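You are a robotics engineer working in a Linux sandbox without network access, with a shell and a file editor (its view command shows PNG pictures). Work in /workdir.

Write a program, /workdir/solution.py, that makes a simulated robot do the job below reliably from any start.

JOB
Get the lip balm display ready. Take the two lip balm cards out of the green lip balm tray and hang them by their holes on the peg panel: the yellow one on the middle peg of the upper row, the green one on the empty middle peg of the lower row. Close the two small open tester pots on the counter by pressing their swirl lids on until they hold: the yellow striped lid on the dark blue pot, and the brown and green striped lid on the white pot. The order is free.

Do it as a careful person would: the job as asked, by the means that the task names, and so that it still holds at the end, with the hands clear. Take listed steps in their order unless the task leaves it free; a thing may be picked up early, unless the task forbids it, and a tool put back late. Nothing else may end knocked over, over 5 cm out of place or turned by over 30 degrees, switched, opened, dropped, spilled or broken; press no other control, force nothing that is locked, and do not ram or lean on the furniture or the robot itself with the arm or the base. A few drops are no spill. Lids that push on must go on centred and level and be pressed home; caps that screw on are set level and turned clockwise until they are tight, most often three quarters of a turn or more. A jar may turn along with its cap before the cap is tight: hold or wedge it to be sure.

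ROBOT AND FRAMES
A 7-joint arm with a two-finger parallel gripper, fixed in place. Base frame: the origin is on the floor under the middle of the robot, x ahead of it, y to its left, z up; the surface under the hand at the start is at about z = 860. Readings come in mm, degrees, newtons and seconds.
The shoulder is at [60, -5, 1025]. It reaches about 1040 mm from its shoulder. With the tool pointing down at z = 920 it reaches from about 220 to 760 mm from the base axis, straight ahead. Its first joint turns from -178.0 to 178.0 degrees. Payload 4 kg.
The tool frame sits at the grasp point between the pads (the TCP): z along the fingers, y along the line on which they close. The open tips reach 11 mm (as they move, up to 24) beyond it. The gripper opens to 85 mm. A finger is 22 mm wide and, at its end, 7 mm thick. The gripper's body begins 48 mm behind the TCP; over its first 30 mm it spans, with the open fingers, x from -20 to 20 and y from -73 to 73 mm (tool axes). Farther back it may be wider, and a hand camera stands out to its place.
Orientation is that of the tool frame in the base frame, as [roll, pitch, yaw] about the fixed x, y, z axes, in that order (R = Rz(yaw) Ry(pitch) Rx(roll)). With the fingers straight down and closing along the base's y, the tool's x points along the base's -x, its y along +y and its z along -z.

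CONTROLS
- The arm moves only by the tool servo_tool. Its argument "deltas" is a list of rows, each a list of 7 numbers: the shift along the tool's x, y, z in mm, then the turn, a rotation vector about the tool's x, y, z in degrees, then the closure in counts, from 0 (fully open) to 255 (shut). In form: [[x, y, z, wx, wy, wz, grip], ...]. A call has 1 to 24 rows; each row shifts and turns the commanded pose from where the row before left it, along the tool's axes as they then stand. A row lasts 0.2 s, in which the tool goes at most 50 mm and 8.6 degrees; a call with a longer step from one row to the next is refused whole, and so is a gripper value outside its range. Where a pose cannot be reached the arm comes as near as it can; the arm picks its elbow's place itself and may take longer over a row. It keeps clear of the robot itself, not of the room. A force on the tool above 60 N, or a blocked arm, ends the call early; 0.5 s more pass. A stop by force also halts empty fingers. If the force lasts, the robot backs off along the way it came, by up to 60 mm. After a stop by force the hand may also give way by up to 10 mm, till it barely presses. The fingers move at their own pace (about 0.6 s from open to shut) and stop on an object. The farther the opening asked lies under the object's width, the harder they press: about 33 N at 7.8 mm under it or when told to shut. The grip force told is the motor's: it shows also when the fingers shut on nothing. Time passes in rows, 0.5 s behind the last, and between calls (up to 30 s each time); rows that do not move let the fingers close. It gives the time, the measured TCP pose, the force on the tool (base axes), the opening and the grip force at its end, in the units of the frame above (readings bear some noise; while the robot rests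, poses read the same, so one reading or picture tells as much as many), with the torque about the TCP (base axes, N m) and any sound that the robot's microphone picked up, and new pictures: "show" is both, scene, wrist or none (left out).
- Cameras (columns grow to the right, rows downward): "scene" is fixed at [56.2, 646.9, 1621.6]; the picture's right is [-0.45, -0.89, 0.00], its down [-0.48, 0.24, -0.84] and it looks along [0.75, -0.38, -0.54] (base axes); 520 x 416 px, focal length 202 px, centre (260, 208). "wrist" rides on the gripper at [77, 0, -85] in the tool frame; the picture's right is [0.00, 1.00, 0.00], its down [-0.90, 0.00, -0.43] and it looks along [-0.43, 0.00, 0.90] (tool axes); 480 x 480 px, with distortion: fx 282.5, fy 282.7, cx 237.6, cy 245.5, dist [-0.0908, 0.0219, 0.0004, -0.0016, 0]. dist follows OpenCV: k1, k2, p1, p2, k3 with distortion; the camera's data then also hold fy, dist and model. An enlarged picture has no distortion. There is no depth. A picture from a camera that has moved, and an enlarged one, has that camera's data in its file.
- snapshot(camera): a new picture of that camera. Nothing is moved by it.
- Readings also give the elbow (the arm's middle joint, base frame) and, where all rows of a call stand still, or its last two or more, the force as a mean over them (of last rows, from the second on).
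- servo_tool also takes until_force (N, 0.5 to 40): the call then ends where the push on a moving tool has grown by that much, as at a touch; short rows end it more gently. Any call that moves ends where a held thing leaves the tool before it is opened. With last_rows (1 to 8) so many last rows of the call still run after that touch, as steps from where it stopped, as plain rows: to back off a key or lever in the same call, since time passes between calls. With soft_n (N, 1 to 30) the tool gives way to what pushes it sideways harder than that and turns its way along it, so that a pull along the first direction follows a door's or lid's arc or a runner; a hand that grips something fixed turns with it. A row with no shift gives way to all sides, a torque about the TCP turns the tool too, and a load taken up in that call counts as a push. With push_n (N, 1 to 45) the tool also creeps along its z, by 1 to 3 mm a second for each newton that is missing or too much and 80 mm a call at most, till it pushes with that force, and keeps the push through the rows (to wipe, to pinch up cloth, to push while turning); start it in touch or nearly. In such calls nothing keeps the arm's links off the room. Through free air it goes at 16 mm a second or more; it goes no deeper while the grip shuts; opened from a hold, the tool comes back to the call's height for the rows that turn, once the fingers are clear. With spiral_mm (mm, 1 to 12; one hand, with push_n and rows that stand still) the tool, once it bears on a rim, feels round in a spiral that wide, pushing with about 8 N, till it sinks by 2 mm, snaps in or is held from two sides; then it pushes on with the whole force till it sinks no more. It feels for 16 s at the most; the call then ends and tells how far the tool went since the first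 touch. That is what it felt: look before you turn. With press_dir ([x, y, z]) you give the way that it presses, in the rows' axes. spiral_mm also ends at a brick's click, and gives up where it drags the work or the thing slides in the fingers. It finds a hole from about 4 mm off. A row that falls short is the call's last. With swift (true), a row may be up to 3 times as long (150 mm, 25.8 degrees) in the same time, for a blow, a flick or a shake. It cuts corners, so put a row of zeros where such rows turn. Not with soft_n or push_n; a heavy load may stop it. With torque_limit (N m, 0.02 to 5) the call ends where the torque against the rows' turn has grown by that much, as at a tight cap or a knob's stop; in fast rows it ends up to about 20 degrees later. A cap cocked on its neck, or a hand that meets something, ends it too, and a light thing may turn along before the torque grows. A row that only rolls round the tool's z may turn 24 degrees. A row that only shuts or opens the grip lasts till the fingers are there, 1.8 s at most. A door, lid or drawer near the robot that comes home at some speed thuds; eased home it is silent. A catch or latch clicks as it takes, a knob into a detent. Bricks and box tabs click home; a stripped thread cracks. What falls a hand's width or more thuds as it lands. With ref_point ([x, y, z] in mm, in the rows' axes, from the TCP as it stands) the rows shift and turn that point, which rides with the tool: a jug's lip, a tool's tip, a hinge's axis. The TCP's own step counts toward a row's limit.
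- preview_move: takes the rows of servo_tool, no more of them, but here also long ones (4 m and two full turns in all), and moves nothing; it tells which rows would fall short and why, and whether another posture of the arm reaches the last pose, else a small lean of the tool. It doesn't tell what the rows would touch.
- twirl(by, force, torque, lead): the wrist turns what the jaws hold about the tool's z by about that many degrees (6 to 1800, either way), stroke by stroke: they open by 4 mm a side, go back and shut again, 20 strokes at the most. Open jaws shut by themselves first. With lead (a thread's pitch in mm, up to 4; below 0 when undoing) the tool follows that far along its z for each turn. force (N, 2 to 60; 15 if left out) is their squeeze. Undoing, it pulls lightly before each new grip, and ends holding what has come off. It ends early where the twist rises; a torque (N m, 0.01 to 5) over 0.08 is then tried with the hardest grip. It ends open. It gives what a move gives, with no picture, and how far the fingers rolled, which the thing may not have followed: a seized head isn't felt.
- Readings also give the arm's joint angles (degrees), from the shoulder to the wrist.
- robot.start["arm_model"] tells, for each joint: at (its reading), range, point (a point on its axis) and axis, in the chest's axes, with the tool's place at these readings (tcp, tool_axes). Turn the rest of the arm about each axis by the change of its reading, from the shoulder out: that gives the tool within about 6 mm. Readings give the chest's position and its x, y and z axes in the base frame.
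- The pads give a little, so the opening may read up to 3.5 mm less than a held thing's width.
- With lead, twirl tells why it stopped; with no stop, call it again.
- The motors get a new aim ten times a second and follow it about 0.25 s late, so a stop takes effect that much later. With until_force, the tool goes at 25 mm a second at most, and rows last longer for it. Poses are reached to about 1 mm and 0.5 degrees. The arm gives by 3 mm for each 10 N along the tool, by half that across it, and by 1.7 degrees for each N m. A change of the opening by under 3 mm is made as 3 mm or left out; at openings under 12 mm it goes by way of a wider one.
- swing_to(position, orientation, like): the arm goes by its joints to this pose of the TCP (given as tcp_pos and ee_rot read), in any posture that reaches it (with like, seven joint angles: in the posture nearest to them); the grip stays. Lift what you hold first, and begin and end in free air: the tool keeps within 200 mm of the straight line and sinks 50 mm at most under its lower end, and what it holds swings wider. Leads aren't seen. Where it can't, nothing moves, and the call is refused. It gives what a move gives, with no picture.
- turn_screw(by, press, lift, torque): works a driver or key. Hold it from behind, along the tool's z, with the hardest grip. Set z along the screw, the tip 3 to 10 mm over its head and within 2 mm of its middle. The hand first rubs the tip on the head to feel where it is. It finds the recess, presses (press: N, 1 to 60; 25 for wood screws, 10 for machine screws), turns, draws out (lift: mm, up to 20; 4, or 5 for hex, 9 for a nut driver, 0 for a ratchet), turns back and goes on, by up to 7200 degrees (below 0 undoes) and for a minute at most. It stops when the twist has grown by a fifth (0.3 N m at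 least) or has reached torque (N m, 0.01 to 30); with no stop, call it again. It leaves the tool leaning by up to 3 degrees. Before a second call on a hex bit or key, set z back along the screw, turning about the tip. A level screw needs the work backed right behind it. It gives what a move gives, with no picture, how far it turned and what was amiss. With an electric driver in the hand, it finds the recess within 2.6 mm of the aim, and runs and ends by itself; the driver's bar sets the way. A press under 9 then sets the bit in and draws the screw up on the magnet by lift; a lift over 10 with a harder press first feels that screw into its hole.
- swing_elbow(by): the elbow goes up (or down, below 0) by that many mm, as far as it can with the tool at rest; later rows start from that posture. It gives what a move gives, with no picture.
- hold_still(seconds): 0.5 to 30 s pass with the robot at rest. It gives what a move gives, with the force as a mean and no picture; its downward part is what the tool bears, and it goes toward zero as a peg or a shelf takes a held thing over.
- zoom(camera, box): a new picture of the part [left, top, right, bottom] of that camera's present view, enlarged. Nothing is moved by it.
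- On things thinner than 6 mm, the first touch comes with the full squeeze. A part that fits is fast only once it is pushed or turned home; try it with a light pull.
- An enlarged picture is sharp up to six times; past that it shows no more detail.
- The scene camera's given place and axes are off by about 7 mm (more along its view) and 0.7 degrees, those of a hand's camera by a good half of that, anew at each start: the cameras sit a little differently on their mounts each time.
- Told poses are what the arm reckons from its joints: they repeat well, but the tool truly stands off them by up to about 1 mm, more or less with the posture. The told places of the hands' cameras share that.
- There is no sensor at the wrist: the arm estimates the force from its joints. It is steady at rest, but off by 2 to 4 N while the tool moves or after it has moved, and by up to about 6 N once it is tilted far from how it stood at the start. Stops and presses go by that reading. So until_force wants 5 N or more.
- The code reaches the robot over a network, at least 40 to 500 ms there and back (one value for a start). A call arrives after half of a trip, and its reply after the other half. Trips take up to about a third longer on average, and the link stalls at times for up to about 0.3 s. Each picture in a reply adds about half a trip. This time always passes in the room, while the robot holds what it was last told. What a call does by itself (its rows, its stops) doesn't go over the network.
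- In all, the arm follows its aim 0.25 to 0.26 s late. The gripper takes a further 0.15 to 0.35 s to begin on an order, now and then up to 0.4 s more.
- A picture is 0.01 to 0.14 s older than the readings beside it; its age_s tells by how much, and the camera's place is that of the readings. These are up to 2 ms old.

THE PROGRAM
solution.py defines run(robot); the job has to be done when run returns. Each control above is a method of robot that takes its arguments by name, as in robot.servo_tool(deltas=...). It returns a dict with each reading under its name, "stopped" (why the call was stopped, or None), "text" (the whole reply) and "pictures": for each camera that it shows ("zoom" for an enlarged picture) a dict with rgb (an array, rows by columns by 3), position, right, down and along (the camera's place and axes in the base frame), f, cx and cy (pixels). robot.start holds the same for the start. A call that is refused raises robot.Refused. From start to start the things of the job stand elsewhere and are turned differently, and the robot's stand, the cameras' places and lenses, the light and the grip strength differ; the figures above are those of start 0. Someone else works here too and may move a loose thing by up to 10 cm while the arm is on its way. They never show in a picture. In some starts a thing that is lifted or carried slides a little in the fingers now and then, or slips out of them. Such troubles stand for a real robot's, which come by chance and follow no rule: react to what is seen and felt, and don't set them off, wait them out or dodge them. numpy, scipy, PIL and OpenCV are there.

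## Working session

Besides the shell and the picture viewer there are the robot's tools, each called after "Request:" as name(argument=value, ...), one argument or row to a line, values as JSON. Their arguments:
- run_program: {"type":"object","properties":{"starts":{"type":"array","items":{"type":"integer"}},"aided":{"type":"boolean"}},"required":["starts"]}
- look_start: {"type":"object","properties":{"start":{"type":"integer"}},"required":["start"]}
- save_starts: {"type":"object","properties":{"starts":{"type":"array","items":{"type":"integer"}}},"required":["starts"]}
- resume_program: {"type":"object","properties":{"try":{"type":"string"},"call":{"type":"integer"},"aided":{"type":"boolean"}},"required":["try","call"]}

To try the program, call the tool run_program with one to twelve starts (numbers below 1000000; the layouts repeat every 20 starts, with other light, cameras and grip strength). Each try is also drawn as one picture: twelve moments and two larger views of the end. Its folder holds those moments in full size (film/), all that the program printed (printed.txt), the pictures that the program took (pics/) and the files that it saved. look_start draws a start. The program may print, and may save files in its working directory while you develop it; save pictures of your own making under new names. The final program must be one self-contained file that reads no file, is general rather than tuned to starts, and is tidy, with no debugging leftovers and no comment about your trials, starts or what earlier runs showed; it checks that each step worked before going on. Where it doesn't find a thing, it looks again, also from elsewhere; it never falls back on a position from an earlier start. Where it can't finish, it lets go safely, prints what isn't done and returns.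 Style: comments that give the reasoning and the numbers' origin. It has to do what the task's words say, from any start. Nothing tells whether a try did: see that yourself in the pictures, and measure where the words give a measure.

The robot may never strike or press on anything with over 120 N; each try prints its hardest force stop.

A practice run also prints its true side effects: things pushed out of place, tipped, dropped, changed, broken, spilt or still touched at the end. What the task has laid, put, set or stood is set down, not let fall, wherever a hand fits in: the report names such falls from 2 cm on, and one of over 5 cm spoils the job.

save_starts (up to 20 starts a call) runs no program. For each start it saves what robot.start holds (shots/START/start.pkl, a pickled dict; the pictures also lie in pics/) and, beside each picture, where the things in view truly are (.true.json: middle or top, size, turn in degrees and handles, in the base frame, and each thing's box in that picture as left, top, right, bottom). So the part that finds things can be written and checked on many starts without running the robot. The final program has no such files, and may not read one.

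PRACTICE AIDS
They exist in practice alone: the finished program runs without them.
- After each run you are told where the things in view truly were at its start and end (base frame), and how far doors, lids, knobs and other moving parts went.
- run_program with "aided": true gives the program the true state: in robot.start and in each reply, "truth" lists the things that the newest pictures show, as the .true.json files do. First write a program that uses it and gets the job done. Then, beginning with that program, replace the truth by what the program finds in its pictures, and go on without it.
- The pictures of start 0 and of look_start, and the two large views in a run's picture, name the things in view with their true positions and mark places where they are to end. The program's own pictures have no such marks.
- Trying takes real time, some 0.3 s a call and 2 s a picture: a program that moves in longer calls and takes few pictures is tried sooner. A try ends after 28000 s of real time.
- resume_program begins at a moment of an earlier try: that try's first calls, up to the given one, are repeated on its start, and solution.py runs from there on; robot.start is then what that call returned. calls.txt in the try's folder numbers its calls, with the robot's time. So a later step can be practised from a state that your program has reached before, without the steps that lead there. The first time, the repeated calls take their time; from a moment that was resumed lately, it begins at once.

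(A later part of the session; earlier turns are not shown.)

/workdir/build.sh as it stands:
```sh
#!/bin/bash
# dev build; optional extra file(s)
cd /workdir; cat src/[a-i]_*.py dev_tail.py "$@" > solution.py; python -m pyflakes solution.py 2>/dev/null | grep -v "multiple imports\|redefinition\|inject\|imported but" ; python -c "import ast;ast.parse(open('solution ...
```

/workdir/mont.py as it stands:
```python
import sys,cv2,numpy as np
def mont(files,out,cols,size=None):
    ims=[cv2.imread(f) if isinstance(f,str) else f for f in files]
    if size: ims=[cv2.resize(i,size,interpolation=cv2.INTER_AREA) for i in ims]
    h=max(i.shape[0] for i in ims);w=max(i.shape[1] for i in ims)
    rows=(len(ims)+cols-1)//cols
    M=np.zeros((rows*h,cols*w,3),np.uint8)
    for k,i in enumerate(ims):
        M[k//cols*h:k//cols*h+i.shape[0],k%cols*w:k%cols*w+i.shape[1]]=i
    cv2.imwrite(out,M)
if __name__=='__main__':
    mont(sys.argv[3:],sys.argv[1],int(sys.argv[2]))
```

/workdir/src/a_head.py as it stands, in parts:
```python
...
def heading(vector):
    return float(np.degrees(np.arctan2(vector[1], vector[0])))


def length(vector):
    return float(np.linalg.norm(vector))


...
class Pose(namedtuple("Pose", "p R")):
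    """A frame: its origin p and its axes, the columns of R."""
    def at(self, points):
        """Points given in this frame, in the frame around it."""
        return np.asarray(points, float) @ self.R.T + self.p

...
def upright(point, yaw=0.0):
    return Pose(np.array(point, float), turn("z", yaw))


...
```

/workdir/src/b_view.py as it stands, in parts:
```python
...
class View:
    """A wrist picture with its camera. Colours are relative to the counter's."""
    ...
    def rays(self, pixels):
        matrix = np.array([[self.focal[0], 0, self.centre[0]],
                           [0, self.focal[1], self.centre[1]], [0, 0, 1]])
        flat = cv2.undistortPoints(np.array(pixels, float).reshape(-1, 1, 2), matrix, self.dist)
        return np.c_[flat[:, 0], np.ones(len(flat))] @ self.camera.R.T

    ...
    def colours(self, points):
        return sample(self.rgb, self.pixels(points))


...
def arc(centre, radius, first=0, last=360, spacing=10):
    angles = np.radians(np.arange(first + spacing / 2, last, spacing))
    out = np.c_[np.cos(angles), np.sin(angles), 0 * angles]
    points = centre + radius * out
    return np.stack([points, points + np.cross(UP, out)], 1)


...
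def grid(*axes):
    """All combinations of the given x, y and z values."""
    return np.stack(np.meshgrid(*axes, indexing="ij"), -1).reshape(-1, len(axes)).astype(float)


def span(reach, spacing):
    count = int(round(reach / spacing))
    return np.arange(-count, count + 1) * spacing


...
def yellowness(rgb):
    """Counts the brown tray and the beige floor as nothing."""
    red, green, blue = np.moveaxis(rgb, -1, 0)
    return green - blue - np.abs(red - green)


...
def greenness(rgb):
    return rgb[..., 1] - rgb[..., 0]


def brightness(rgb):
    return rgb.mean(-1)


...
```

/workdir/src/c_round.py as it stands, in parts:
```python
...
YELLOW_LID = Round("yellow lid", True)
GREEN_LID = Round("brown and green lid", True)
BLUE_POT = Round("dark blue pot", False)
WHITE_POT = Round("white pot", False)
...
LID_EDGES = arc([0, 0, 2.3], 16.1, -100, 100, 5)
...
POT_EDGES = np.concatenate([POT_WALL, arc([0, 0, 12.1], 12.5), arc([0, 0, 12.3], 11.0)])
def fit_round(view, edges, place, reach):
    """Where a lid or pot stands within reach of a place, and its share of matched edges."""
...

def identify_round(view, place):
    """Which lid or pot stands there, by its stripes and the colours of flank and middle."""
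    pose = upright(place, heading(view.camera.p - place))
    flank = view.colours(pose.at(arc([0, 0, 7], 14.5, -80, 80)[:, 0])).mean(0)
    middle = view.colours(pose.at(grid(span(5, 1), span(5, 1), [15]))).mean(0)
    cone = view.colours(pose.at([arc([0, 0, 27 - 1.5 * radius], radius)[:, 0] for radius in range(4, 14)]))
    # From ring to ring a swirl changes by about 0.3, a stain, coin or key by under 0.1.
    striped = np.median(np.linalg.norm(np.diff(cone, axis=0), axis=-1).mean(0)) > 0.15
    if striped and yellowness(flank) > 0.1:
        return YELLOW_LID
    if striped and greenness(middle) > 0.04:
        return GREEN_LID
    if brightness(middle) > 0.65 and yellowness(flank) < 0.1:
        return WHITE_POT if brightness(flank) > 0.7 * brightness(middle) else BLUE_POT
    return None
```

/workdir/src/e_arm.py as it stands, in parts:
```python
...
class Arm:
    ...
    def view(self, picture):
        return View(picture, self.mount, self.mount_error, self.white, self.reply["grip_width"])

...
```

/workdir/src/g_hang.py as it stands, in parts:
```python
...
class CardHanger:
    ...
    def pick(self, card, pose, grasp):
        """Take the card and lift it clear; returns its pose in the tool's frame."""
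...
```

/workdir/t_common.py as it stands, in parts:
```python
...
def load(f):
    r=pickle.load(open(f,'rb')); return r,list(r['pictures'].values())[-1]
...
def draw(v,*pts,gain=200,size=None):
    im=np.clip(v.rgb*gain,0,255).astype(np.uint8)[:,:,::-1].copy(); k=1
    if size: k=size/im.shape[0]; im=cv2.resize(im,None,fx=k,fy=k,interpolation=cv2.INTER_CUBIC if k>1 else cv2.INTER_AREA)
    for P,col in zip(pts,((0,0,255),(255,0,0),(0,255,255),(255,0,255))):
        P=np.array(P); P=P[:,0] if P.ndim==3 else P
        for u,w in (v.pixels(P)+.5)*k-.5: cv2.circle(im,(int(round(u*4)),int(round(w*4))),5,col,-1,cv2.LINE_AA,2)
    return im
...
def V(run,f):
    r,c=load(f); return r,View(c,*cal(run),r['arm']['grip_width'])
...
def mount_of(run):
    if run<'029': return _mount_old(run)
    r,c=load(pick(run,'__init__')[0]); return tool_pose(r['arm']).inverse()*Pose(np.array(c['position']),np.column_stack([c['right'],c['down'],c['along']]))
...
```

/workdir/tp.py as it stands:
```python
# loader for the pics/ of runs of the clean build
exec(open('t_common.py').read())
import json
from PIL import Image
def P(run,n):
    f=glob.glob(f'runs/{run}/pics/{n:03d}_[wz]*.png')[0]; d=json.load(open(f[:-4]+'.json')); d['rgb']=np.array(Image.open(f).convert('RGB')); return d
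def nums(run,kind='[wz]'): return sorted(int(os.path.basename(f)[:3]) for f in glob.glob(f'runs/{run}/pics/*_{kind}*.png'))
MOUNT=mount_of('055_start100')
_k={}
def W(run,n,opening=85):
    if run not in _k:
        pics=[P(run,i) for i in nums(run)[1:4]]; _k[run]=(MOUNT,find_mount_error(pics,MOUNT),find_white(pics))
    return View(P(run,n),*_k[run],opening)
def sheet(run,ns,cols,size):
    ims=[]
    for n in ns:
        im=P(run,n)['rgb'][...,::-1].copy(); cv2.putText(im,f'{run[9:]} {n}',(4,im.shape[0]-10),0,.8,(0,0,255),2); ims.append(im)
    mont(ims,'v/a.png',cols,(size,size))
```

View /workdir/v/a.png

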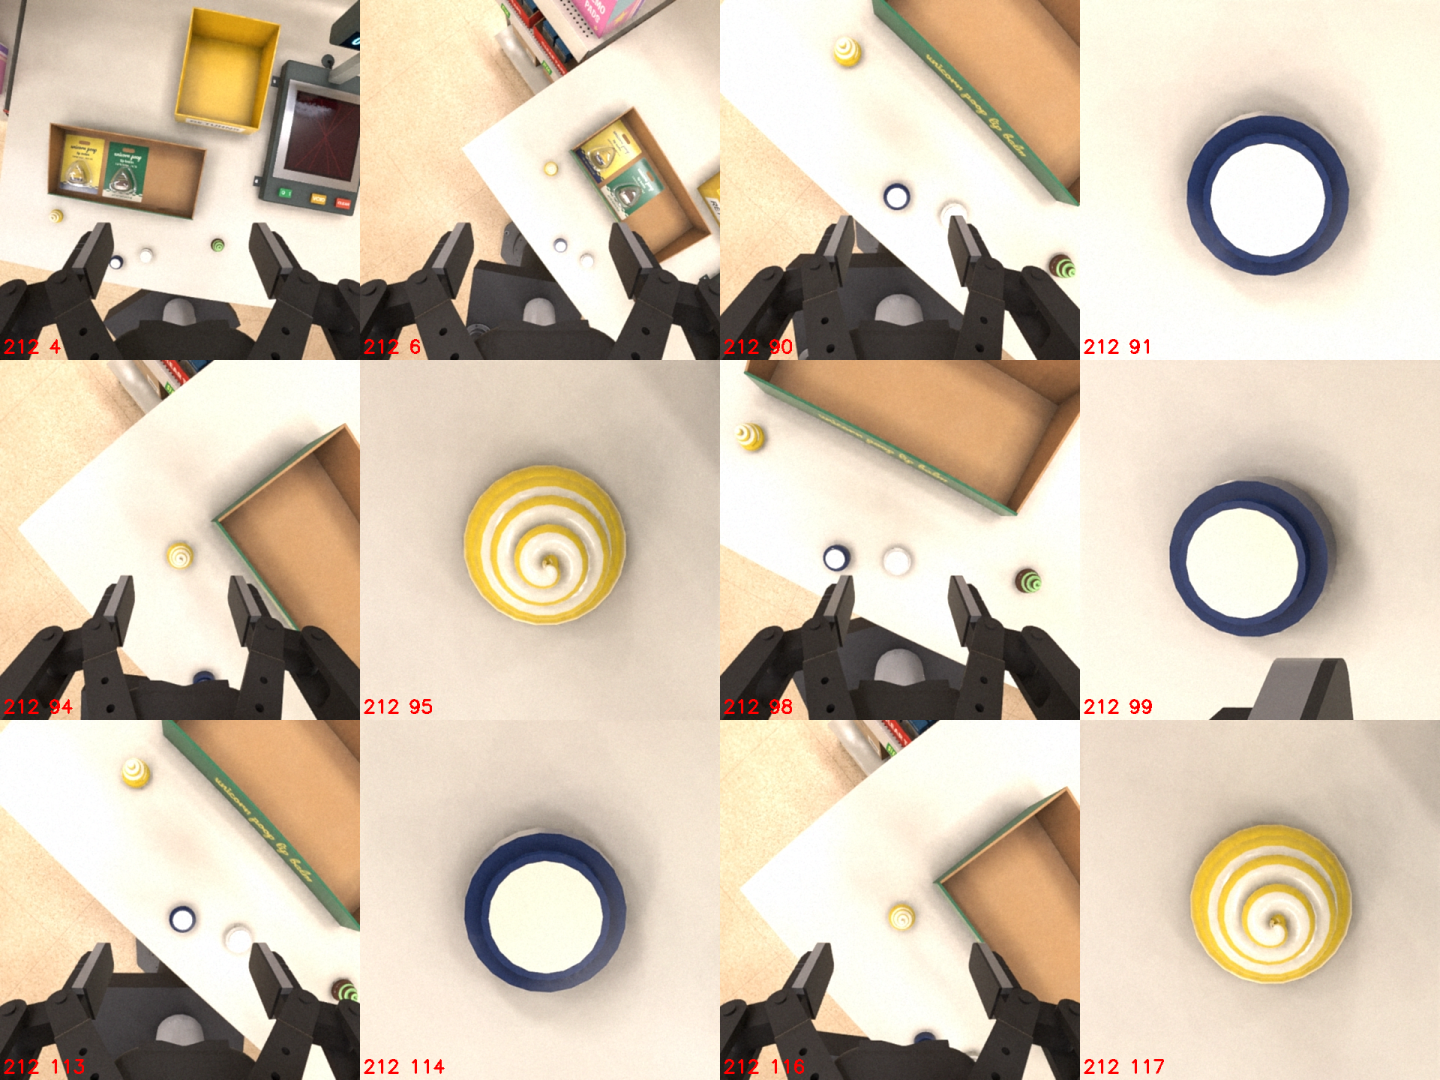

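```bash
cd /workdir && ls runs | tr '\n' ' ' | fold -w 220 | tail -8; cat > u2.py <<'E'
exec(open('tp.py').read())
# collect zooms that follow a wide look (locate), fit both outlines at the picture's middle
data=[]
def mid(v):
    r=v.rays([[240,240]])[0]; return v.camera.p+r*(860-v.camera.p[2])/r[2]
for run in sorted(os.path.basename(r) for r in glob.glob('runs/*')):
    if run<'029': continue
    if pick(run,'__init__'):
        vs=[(os.path.basename(f),V(run,f)[1]) for f in pick(run,'locate')]
    elif os.path.isdir(f'runs/{run}/pics') and not glob.glob(f'runs/{run}/*.pkl'):
        ws=nums(run,'w'); vs=[(n,W(run,n,np.inf)) for n in nums(run,'z') if n-1 in ws and P(run,n)['position'][2]>1050]
    else: continue
    for n,v in vs:
        v.opening=np.inf; c=mid(v)
        fits=[fit_round(v,e,c,12) for e in (LID_EDGES,POT_EDGES)]
        data.append((run,n,v,fits))
pickle.dump([(a,b,v.__dict__,f) for a,b,v,f in data],open('v/rounds.pk','wb')) if 0 else None
import copyreg
out=[]
for a,b,v,f in data:
    d=dict(v.__dict__); d['tool']=tuple(d['tool']); d['camera']=tuple(d['camera']); d['rgb']=d['rgb'].astype(np.float16); out.append((a,b,d,f))
pickle.dump(out,open('v/rounds.pk','wb')); print(len(out))
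E
time python u2.py
```

```text
002_start1 003_start0 004_start0 005_start0 006_start0 007_start0 008_start0 009_start0 010_start0 010_start1 010_start13 010_start2 011_start0 012_start13 013_start13 014_start13 015_start1 015_start18 015_start2 015_st
art3 015_start6 015_start8 016_start18 016_start3 017_start3 017_start6 018_start2 019_start1 020_start20 020_start24 020_start25 020_start27 020_start29 020_start3 020_start30 020_start31 020_start32 020_start6 021_star
t20 021_start22 021_start23 021_start24 021_start25 021_start28 021_start37 021_start38 022_start20 022_start22 022_start25 023_start20 023_start22 023_start25 023_start31 024_start20 024_start25 024_start31 025_start20 
025_start31 026_start31 027_start100 027_start101 027_start102 027_start103 027_start104 027_start105 027_start106 027_start107 028_start24 028_start27 028_start3 028_start32 028_start6 028_start8 029_start24 029_start3 
029_start6 029_start8 030_start100 031_start100 031_start103 031_start108 032_start24 032_start27 032_start3 032_start32 032_start6 032_start8 033_start2 033_start6 033_start8 034_start24 034_start27 034_start3 034_start
6 034_start8 035_start24 036_start24 037_start24 038_start24 039_start24 040_start201 040_start202 040_start204 040_start205 041_start24 042_start24 043_start24 044_start24 045_start24 046_start24 047_start24 048_start24
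 049_start24 050_start24 051_start100 052_start24 053_start24 054_start100 055_start100 056_start206 056_start207 056_start208 056_start209 056_start210 056_start211 056_start212 056_start213 056_start214 056_start215 05
6_start216 056_start217 108
real	0m11.424s
user	0m10.778s
sys	0m1.233s
```

```bash
cd /workdir && sed -i "s/if run<'029': continue/if run<'027': continue/" u2.py && python - <<'E'
s=open('t_common.py').read()
print(s.count("run<'029'"))
E
sed -i "s/if run<'029': return _mount_old(run)/if not pick(run,'__init__'): return _mount_old(run)/" t_common.py; ls runs/027_start100 | head -20 | tr '\n' ' '; python u2.py; cat > u3.py <<'E'
exec(open('tp.py').read())
D=pickle.load(open('v/rounds.pk','rb'))
def mk(d):
    v=View.__new__(View); v.__dict__=dict(d); v.tool=Pose(*d['tool']); v.camera=Pose(*d['camera']); v.rgb=d['rgb'].astype(np.float32); return v
rows={}
ims=[]
for run,n,d,fits in D:
    v=mk(d)
    for which,(place,sup) in zip('LP',fits):
        if sup<0.6: continue
        pose = upright(place, heading(v.camera.p - place))
        flank = v.colours(pose.at(arc([0, 0, 7], 14.5, -80, 80)[:, 0])).mean(0)
        disc = v.colours(pose.at(grid(span(5, .5), span(5, .5), [14])))
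        middle=disc.mean(0); spread=length(disc.std(0))
        k=getattr(identify_round(v,place),'name',None)
        rows.setdefault((which,k),[]).append((spread,brightness(middle),greenness(middle),yellowness(flank),brightness(flank)/brightness(middle),sup,run,n))
for k,r in rows.items():
    a=np.array([x[:6] for x in r]); print(k,len(r),'\n  min',a.min(0),'\n  med',np.median(a,0),'\n  max',a.max(0))
    if len(r)<10: [print('    ',np.array(x[:6]),x[6:]) for x in r]
E
python u3.py
```

```text
1
003_survey.pkl 005_survey.pkl 007_survey.pkl 009_find_panel.pkl 011_find_panel.pkl 013_find_peg.pkl 015_find_peg.pkl 017_find_peg.pkl 019_look_down.pkl 022_pick.pkl 024_pick.pkl 028_slot_seen.pkl 030_slot_seen.pkl 034_hangs.pkl 036_find_peg.pkl 038_find_peg.pkl 040_find_peg.pkl 042_look_down.pkl 045_pick.pkl 047_pick.pkl 108
('L', 'yellow lid') 26 
  min [ 0.31  0.72 -0.05  0.28  0.64  0.82] 
  med [ 0.37  0.9  -0.04  0.41  0.71  0.93] 
  max [0.46 1.02 0.02 0.54 0.86 1.  ]
('L', 'dark blue pot') 24 
  min [ 0.01  0.84 -0.02 -0.25  0.2   0.75] 
  med [ 0.02  1.03 -0.01 -0.18  0.21  0.85] 
  max [ 0.03  1.23  0.02 -0.    0.6   1.  ]
('P', 'dark blue pot') 25 
  min [ 0.01  0.84 -0.05 -0.26  0.21  0.72] 
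  med [ 0.02  1.02 -0.01 -0.19  0.22  0.83] 
  max [0.44 1.23 0.03 0.06 0.7  0.91]
('L', 'brown and green lid') 28 
  min [ 0.01  0.42  0.06 -0.25  0.23  0.68] 
  med [ 0.31  0.6   0.16 -0.04  0.45  1.  ] 
  max [ 0.37  1.18  0.2  -0.03  0.55  1.  ]
('L', 'white pot') 25 
  min [ 0.02  0.88 -0.02 -0.04  0.7   0.62] 
  med [ 0.02  1.02 -0.01 -0.    0.83  0.88] 
  max [0.05 1.17 0.08 0.01 0.93 0.95]
('P', 'white pot') 25 
  min [ 0.02  0.88 -0.02 -0.04  0.7   0.79] 
  med [ 0.02  1.02 -0.01 -0.01  0.84  0.89] 
  max [0.05 1.17 0.08 0.01 0.94 0.97]
('P', 'yellow lid') 10 
  min [ 0.32  0.77 -0.04  0.33  0.65  0.6 ] 
  med [ 0.36  0.86 -0.03  0.41  0.71  0.62] 
  max [ 0.41  0.98 -0.02  0.49  0.74  0.67]
('P', 'brown and green lid') 4 
  min [ 0.01  1.15  0.08 -0.26  0.25  0.83] 
  med [ 0.01  1.17  0.08 -0.25  0.26  0.87] 
  max [ 0.02  1.18  0.08 -0.19  0.28  0.95]
     [ 0.01  1.18  0.08 -0.26  0.26  0.83] ('056_start212', 91)
     [ 0.02  1.16  0.08 -0.19  0.28  0.95] ('056_start212', 99)
     [ 0.02  1.15  0.08 -0.23  0.25  0.89] ('056_start212', 114)
     [ 0.01  1.18  0.08 -0.26  0.27  0.85] ('056_start212', 131)
('L', None) 2 
  min [ 0.49  0.57 -0.06  0.05  0.94  0.72] 
  med [ 0.49  0.57 -0.06  0.05  0.96  0.75] 
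  max [ 0.49  0.58 -0.06  0.05  0.97  0.78]
     [ 0.49  0.58 -0.06  0.05  0.97  0.72] ('056_start215', 170)
     [ 0.49  0.57 -0.06  0.05  0.94  0.78] ('056_start215', 200)
('P', None) 2 
  min [ 0.49  0.57 -0.06  0.05  0.94  0.66] 
  med [ 0.49  0.58 -0.06  0.05  0.95  0.67] 
  max [ 0.49  0.58 -0.06  0.05  0.96  0.69]
     [ 0.49  0.58 -0.06  0.05  0.96  0.69] ('056_start215', 170)
     [ 0.49  0.57 -0.06  0.05  0.94  0.66] ('056_start215', 200)
```

```bash
cd /workdir && cat >> u3.py <<'E'
sel=sorted(rows['P','dark blue pot'],key=lambda x:-x[4])[:6]+sorted(rows['P','white pot'],key=lambda x:x[4])[:4]+rows['P',None]
ims=[]
for x in sel:
    d=[d for r,n,d,f in D if (r,n)==x[6:]][0]; im=draw(mk(d)); cv2.putText(im,f'{x[6][9:]} {x[7]} {x[4]:.2f}'[:30],(4,470),0,.8,(0,0,255),2); ims.append(im)
mont(ims,'v/a.png',6,(260,260))
E
python u3.py >/dev/null
```

```text
(no output)
```

View /workdir/v/a.png

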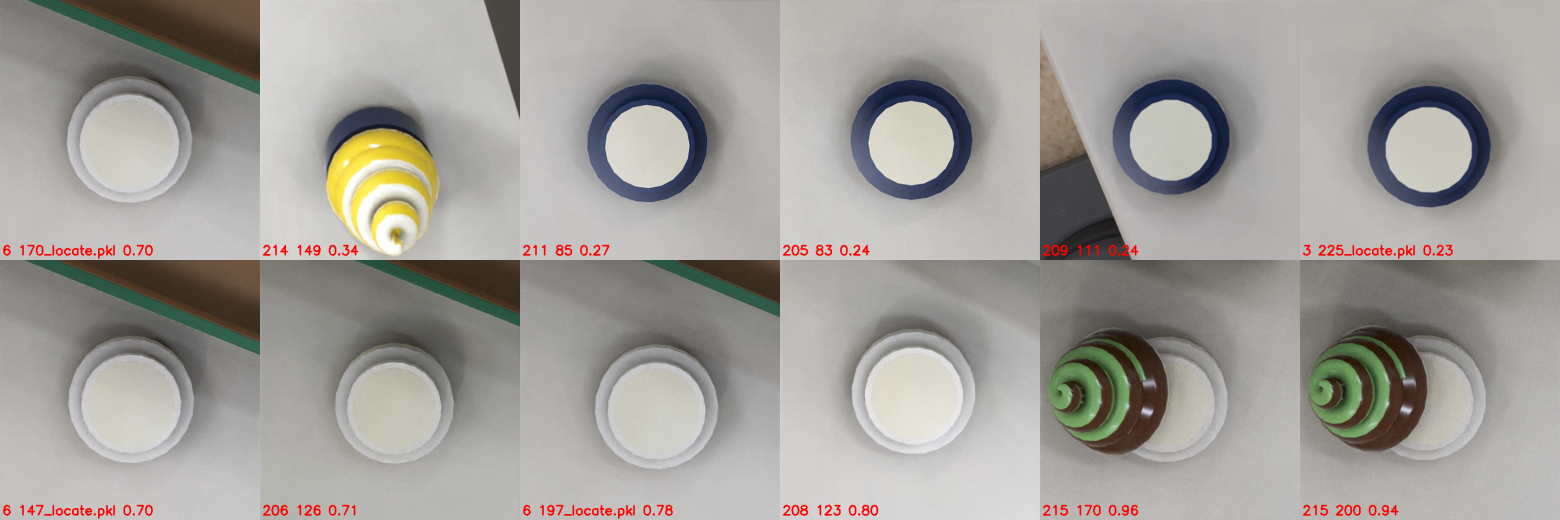

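```bash
cd /workdir && python - <<'E'
p='src/c_round.py'; s=open(p).read()
a=s.index("def identify_round")
s=s[:a]+'''def identify_round(view, place):
    """Which lid or pot stands there, by its stripes and the colours of flank and middle."""
    pose = upright(place, heading(view.camera.p - place))
    flank = view.colours(pose.at(arc([0, 0, 7], 14.5, -80, 80)[:, 0])).mean(0)
    middle = view.colours(pose.at(grid(span(5, 0.5), span(5, 0.5), [14])))
    # The colours of a pot's balm scatter by 0.05 at most, those of a swirl by 0.3 or more.
    if length(middle.std(0)) < 0.14:
        # The blue pot is a quarter as bright as its balm, the white one three quarters.
        shade = brightness(flank) / (brightness(middle).mean() + 1e-3)
        is_pot = brightness(middle).mean() > 0.65 and yellowness(flank) < 0.1
        return (WHITE_POT if shade > 0.5 else BLUE_POT) if is_pot else None
    cone = view.colours(pose.at([arc([0, 0, 27 - 1.5 * radius], radius)[:, 0] for radius in range(4, 14)]))
    # From ring to ring a swirl changes by about 0.3, a stain, coin or key by under 0.1.
    if np.median(np.linalg.norm(np.diff(cone, axis=0), axis=-1).mean(0)) < 0.15:
        return None
    return YELLOW_LID if yellowness(flank) > 0.1 else GREEN_LID if greenness(middle).mean() > 0.04 else None
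'''
open(p,'w').write(s)
E
sed -i '/^sel=/,$d' u3.py; python u3.py | grep -v "^  med"; python - <<'E'
exec(open('tp.py').read())
run='056_start215'; print(nums(run,'z')); print(nums(run,'w'))
sheet(run,[n for n in nums(run) if 120<n<172][-12:],4,360)
E
sed -n 100,150p runs/056_start215/calls.txt | awk '{printf "%s:%s(%s) ",$1,$4,$2}'
```

```text
('L', 'yellow lid') 26 
  min [ 0.31  0.72 -0.05  0.28  0.64  0.82] 
  max [0.46 1.02 0.02 0.54 0.86 1.  ]
('L', 'dark blue pot') 27 
  min [ 0.01  0.84 -0.02 -0.25  0.2   0.8 ] 
  max [ 0.03  1.23  0.08 -0.14  0.26  1.  ]
('P', 'dark blue pot') 27 
  min [ 0.01  0.84 -0.02 -0.26  0.21  0.74] 
  max [ 0.03  1.23  0.08 -0.15  0.28  0.95]
('L', 'brown and green lid') 24 
  min [ 0.27  0.42  0.06 -0.06  0.43  0.68] 
  max [ 0.37  0.67  0.2  -0.03  0.55  1.  ]
('L', 'white pot') 26 
  min [ 0.02  0.88 -0.02 -0.04  0.6   0.62] 
  max [0.05 1.17 0.08 0.01 0.93 0.95]
('P', 'white pot') 26 
  min [ 0.02  0.88 -0.02 -0.04  0.7   0.79] 
  max [0.05 1.17 0.08 0.01 0.94 0.97]
('P', 'yellow lid') 10 
  min [ 0.32  0.77 -0.04  0.33  0.65  0.6 ] 
  max [ 0.41  0.98 -0.02  0.49  0.74  0.67]
('P', None) 3 
  min [ 0.44  0.57 -0.06  0.05  0.34  0.66] 
  max [ 0.49  1.   -0.05  0.06  0.96  0.72]
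     [ 0.44  1.   -0.05  0.06  0.34  0.72] ('056_start214', 149)
     [ 0.49  0.58 -0.06  0.05  0.96  0.69] ('056_start215', 170)
     [ 0.49  0.57 -0.06  0.05  0.94  0.66] ('056_start215', 200)
('L', None) 2 
  min [ 0.49  0.57 -0.06  0.05  0.94  0.72] 
  max [ 0.49  0.58 -0.06  0.05  0.97  0.78]
     [ 0.49  0.58 -0.06  0.05  0.97  0.72] ('056_start215', 170)
     [ 0.49  0.57 -0.06  0.05  0.94  0.78] ('056_start215', 200)
[17, 19, 21, 48, 50, 52, 81, 85, 88, 91, 93, 96, 116, 124, 128, 132, 134, 136, 139, 162, 163, 167, 170, 185, 200]
[0, 4, 6, 9, 11, 14, 24, 28, 30, 38, 40, 45, 55, 58, 61, 69, 71, 76, 80, 84, 123, 127, 161, 166, 169, 174, 176, 178, 181, 184, 187, 190, 192, 195, 197, 199]
100:servo_tool(180.9) 101:snapshot(181.2) 102:zoom(182.7) 103:servo_tool(187.7) 104:snapshot(188.0) 105:zoom(189.5) 106:servo_tool(190.8) 107:servo_tool(193.0) 108:zoom(193.4) 109:servo_tool(196.2) 110:zoom(196.6) 111:servo_tool(198.7) 112:zoom(199.1) 113:servo_tool(200.5) 114:servo_tool(203.0) 115:zoom(203.3) 116:servo_tool(204.8) 117:servo_tool(206.0) 118:servo_tool(207.9) 119:servo_tool(209.4) 120:servo_tool(210.8) 121:servo_tool(212.5) 122:servo_tool(214.6) 123:servo_tool(215.8) 124:servo_tool(217.1) 125:servo_tool(218.4) 126:servo_tool(219.6) 127:servo_tool(220.9) 128:servo_tool(222.5) 129:servo_tool(224.2) 130:servo_tool(226.1) 131:servo_tool(227.5) 132:servo_tool(229.0) 133:servo_tool(233.5) 134:snapshot(233.9) 135:zoom(235.3) 136:zoom(235.9) 137:servo_tool(238.2) 138:snapshot(238.6) 139:zoom(240.1) 140:servo_tool(245.0) 141:snapshot(245.3) 142:zoom(246.8) 143:servo_tool(248.6) 144:servo_tool(251.9) 145:snapshot(252.2) 146:servo_tool(255.0) 147:snapshot(255.4) 148:servo_tool(258.8) 149:snapshot(259.2) 150:swing_elbow(260.5) 
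```

View /workdir/v/a.png

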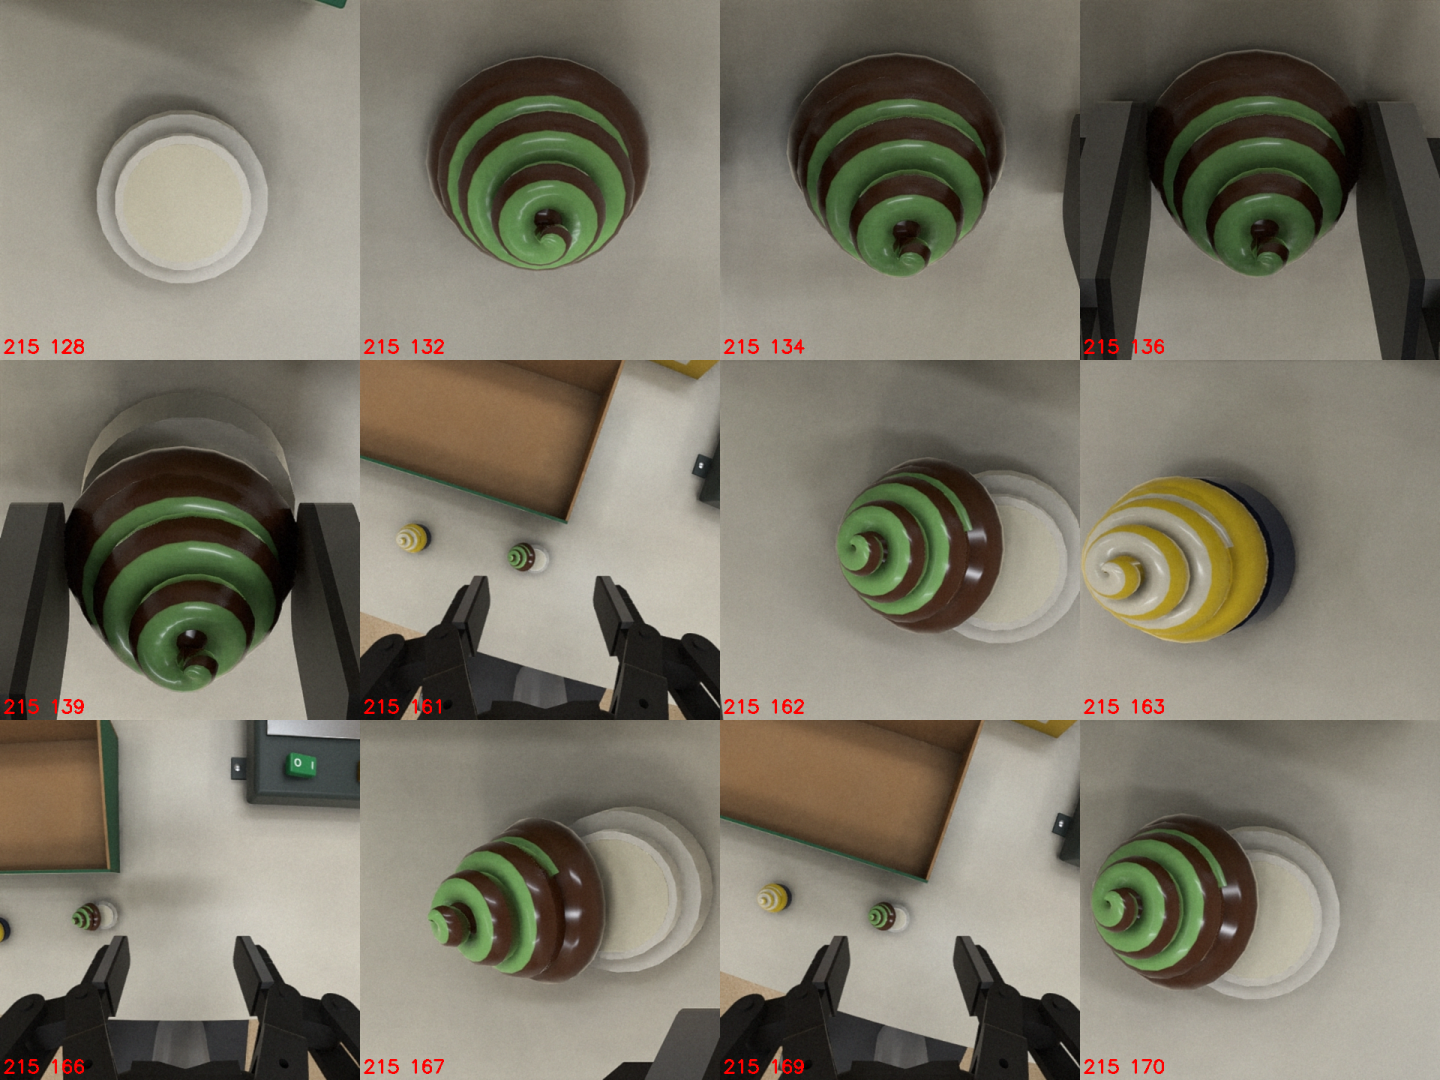

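```bash
cd /workdir && ./build.sh; python - <<'E'
exec(open('tp.py').read())
run='056_start217'; print(nums(run,'z')); print(nums(run,'w'))
sheet(run,[n for n in nums(run,'w') if n>52][:8],4,380)
E
```

```text
[17, 19, 21, 46, 49, 51, 116, 121, 124, 126, 128, 132, 148, 156, 159, 162, 164, 166, 170, 189]
[0, 4, 6, 9, 11, 14, 24, 27, 30, 37, 39, 44, 54, 57, 64, 67, 74, 77, 84, 87, 94, 97, 103, 106, 115, 120, 155, 158]
```

View /workdir/v/a.png

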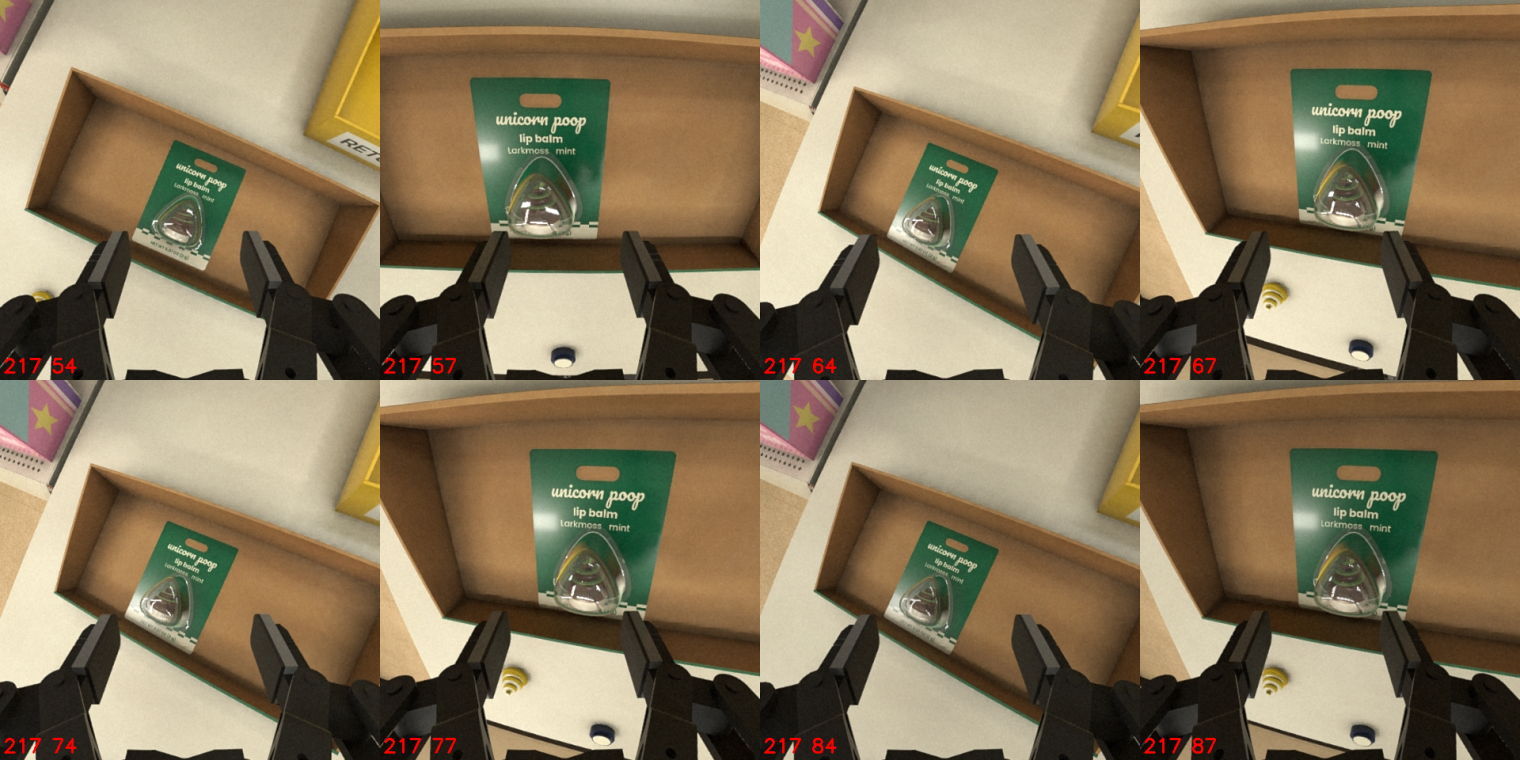

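Request:
run_program(
  starts=[215,217,207],
  aided=true,
)

```text
start 215: the program ran to its end; ended at 239 s after 135 calls; force stops 0; side effects: none; picture: runs/057_start215/film.png
truly, at the start (base frame, mm): lemon lip balm middle [430.0, 337.0, 880.0], turned -89.0 degrees; upper middle peg top [868.0, 160.0, 1360.0], turned -90.0 degrees; mint lip balm middle [430.0, 235.0, 880.0], turned -89.0 degrees; lower middle peg top [845.0, 160.0, 1180.0], turned -90.0 degrees; lemon lip balm tester middle [288.0, 225.0, 866.0], turned -114.0 degrees; mint lip balm tester middle [313.0, 83.0, 866.0], turned -154.0 degrees; price checker switch middle [456.0, -112.0, 899.0], turned to 12.0 degrees (shut -12.0, open 12.0); mint swirl lid middle [310.0, 0.0, 873.0], turned -90.0 degrees; void key middle [456.0, -190.0, 898.0], slid to -0.0 (shut 0.0, open 3.0); clear key middle [456.0, -250.0, 898.0], slid to -0.0 (shut 0.0, open 3.0); lip balm tray middle [430.0, 230.0, 890.0], turned -90.0 degrees; returns bin middle [660.0, 60.0, 902.0], turned -90.0 degrees
truly, at the end (base frame, mm): lemon lip balm middle [830.0, 160.0, 1307.0], turned -91.0 degrees; upper middle peg top [868.0, 160.0, 1360.0], turned -90.0 degrees; mint lip balm middle [832.0, 160.0, 1127.0], turned -91.0 degrees; lower middle peg top [845.0, 160.0, 1180.0], turned -90.0 degrees; lemon lip balm tester middle [290.0, 225.0, 866.0], turned -114.0 degrees; mint lip balm tester middle [314.0, 83.0, 866.0], turned -154.0 degrees; price checker switch middle [456.0, -112.0, 899.0], turned to 12.0 degrees (shut -12.0, open 12.0); void key middle [456.0, -190.0, 898.0], slid to -0.0 (shut 0.0, open 3.0); mint swirl lid middle [314.0, 83.0, 883.0], turned -57.0 degrees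; returns bin middle [660.0, 60.0, 902.0], turned -90.0 degrees; clear key middle [456.0, -250.0, 898.0], slid to -0.0 (shut 0.0, open 3.0); lip balm tray middle [430.0, 230.0, 890.0], turned -90.0 degrees; mint lip balm middle [864.0, -60.0, 1307.0], turned -90.0 degrees; lemon swirl lid middle [290.0, 225.0, 883.0], turned -59.0 degrees
truly, parts that move: price checker switch turns from -12 (shut) to 12 (open) degrees: 12 at the start, 12 to 12 on the way, 12 at the end; void key slides from 0 (shut) to 3 (open) mm: -0 at the start, -0 to -0 on the way, -0 at the end; clear key slides from 0 (shut) to 3 (open) mm: -0 at the start, -0 to -0 on the way, -0 at the end; label printer lid turns from 0 (shut) to 110 (open) degrees: -0 at the start, -0 to -0 on the way, -0 at the end; print key slides from 0 (shut) to 3 (open) mm: -0 at the start, -0 to -0 on the way, -0 at the end; top stock chest drawer slides from 0 (shut) to 615 (open) mm: 0 at the start, 0 to 0 on the way, 0 at the end; second stock chest drawer slides from 0 (shut) to 615 (open) mm: 0 at the start, 0 to 0 on the way, 0 at the end; third stock chest drawer slides from 0 (shut) to 615 (open) mm: 0 at the start, 0 to 0 on the way, 0 at the end
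Done: hang the yellow card.
Done: hang the green card.
Done: close the dark blue pot.
Done: close the white pot.
 calls 135 t 239.3

start 217: the program ran to its end; ended at 214 s after 134 calls; force stops 0; side effects: none; picture: runs/057_start217/film.png
truly, at the start (base frame, mm): lemon lip balm middle [540.0, 320.0, 880.0], turned -89.0 degrees; upper middle peg top [918.0, 110.0, 1360.0], turned -90.0 degrees; mint lip balm middle [540.0, 218.0, 880.0], turned -89.0 degrees; lower middle peg top [895.0, 110.0, 1180.0], turned -90.0 degrees; lemon lip balm tester middle [284.0, 219.0, 866.0], turned 121.0 degrees; mint lip balm tester middle [360.0, 30.0, 866.0], turned -88.0 degrees; price checker switch middle [506.0, -162.0, 899.0], turned to 12.0 degrees (shut -12.0, open 12.0); void key middle [506.0, -240.0, 898.0], slid to -0.0 (shut 0.0, open 3.0); mint swirl lid middle [360.0, -50.0, 873.0], turned -90.0 degrees; clear key middle [506.0, -300.0, 898.0], slid to -0.0 (shut 0.0, open 3.0); returns bin middle [770.0, 43.0, 902.0], turned -90.0 degrees; lip balm tray middle [540.0, 213.0, 890.0], turned -90.0 degrees
truly, at the end (base frame, mm): lemon lip balm middle [883.0, 110.0, 1307.0], turned -92.0 degrees; upper middle peg top [918.0, 110.0, 1360.0], turned -90.0 degrees; mint lip balm middle [875.0, 110.0, 1127.0], turned -89.0 degrees; lower middle peg top [895.0, 110.0, 1180.0], turned -90.0 degrees; lemon lip balm tester middle [284.0, 219.0, 866.0], turned 121.0 degrees; mint lip balm tester middle [360.0, 29.0, 866.0], turned -88.0 degrees; mint swirl lid middle [360.0, 29.0, 883.0], turned -29.0 degrees; price checker switch middle [506.0, -162.0, 899.0], turned to 12.0 degrees (shut -12.0, open 12.0); void key middle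 [506.0, -240.0, 898.0], slid to -0.0 (shut 0.0, open 3.0); lip balm tray middle [540.0, 213.0, 890.0], turned -90.0 degrees; lemon swirl lid middle [284.0, 219.0, 883.0], turned -92.0 degrees; clear key middle [506.0, -300.0, 898.0], slid to -0.0 (shut 0.0, open 3.0)
truly, parts that move: price checker switch turns from -12 (shut) to 12 (open) degrees: 12 at the start, 12 to 12 on the way, 12 at the end; void key slides from 0 (shut) to 3 (open) mm: -0 at the start, -0 to -0 on the way, -0 at the end; clear key slides from 0 (shut) to 3 (open) mm: -0 at the start, -0 to -0 on the way, -0 at the end; top stock chest drawer slides from 0 (shut) to 615 (open) mm: 0 at the start, 0 to 0 on the way, 0 at the end; second stock chest drawer slides from 0 (shut) to 615 (open) mm: 0 at the start, 0 to 0 on the way, 0 at the end; left counter cupboard door turns from 0 (shut) to 108 (open) degrees: 0 at the start, 0 to 0 on the way, 0 at the end
Done: hang the yellow card.
Done: hang the green card.
Done: close the dark blue pot.
Done: close the white pot.
 calls 134 t 214.3

start 207: the program ran to its end; ended at 339 s after 246 calls; force stops 0; side effects: none; picture: runs/057_start207/film.png
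truly, at the start (base frame, mm): lemon lip balm middle [573.0, 337.0, 880.0], turned -89.0 degrees; upper middle peg top [868.0, 160.0, 1360.0], turned -90.0 degrees; mint lip balm middle [573.0, 235.0, 880.0], turned -89.0 degrees; lower middle peg top [845.0, 160.0, 1180.0], turned -90.0 degrees; lemon lip balm tester middle [335.0, 327.0, 866.0], turned 34.0 degrees; mint lip balm tester middle [335.0, 117.0, 866.0], turned 71.0 degrees; price checker switch middle [456.0, -112.0, 899.0], turned to 12.0 degrees (shut -12.0, open 12.0); void key middle [456.0, -190.0, 898.0], slid to -0.0 (shut 0.0, open 3.0); clear key middle [456.0, -250.0, 898.0], slid to -0.0 (shut 0.0, open 3.0); mint swirl lid middle [310.0, 0.0, 873.0], turned -90.0 degrees; mint lip balm middle [864.0, -60.0, 1307.0], turned -90.0 degrees; lip balm tray middle [573.0, 230.0, 890.0], turned -90.0 degrees; returns bin middle [803.0, 60.0, 902.0], turned -90.0 degrees; label printer lid middle [648.0, -450.0, 950.0], turned to -0.0 degrees (shut 0.0, open 110.0); print key middle [549.0, -485.0, 933.0], slid to -0.0 (shut 0.0, open 3.0); label printer middle [610.0, -450.0, 895.0], turned -90.0 degrees
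truly, at the end (base frame, mm): lemon lip balm middle [834.0, 159.0, 1307.0], turned -88.0 degrees; upper middle peg top [868.0, 160.0, 1360.0], turned -90.0 degrees; mint lip balm middle [838.0, 160.0, 1127.0], turned -92.0 degrees; lower middle peg top [845.0, 160.0, 1180.0], turned -90.0 degrees; lemon lip balm tester middle [336.0, 329.0, 866.0], turned 34.0 degrees; mint lip balm tester middle [335.0, 116.0, 866.0], turned 69.0 degrees; price checker switch middle [456.0, -112.0, 899.0], turned to 12.0 degrees (shut -12.0, open 12.0); void key middle [456.0, -190.0, 898.0], slid to -0.0 (shut 0.0, open 3.0); mint swirl lid middle [335.0, 116.0, 883.0], turned -68.0 degrees; clear key middle [456.0, -250.0, 898.0], slid to -0.0 (shut 0.0, open 3.0); lip balm tray middle [573.0, 230.0, 890.0], turned -90.0 degrees; mint lip balm middle [864.0, -60.0, 1307.0], turned -90.0 degrees
truly, parts that move: price checker switch turns from -12 (shut) to 12 (open) degrees: 12 at the start, 12 to 12 on the way, 12 at the end; void key slides from 0 (shut) to 3 (open) mm: -0 at the start, -0 to -0 on the way, -0 at the end; clear key slides from 0 (shut) to 3 (open) mm: -0 at the start, -0 to -0 on the way, -0 at the end; label printer lid turns from 0 (shut) to 110 (open) degrees: -0 at the start, -0 to -0 on the way, -0 at the end; print key slides from 0 (shut) to 3 (open) mm: -0 at the start, -0 to -0 on the way, -0 at the end; top stock chest drawer slides from 0 (shut) to 615 (open) mm: 0 at the start, 0 to 0 on the way, 0 at the end; second stock chest drawer slides from 0 (shut) to 615 (open) mm: 0 at the start, 0 to 0 on the way, 0 at the end; left counter cupboard door turns from 0 (shut) to 108 (open) degrees: 0 at the start, 0 to 0 on the way, 0 at the end
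Done: hang the green card.
Done: close the dark blue pot.
brown and green lid: the lid slid in the fingers
Done: close the white pot.
 calls 246 t 338.7
```

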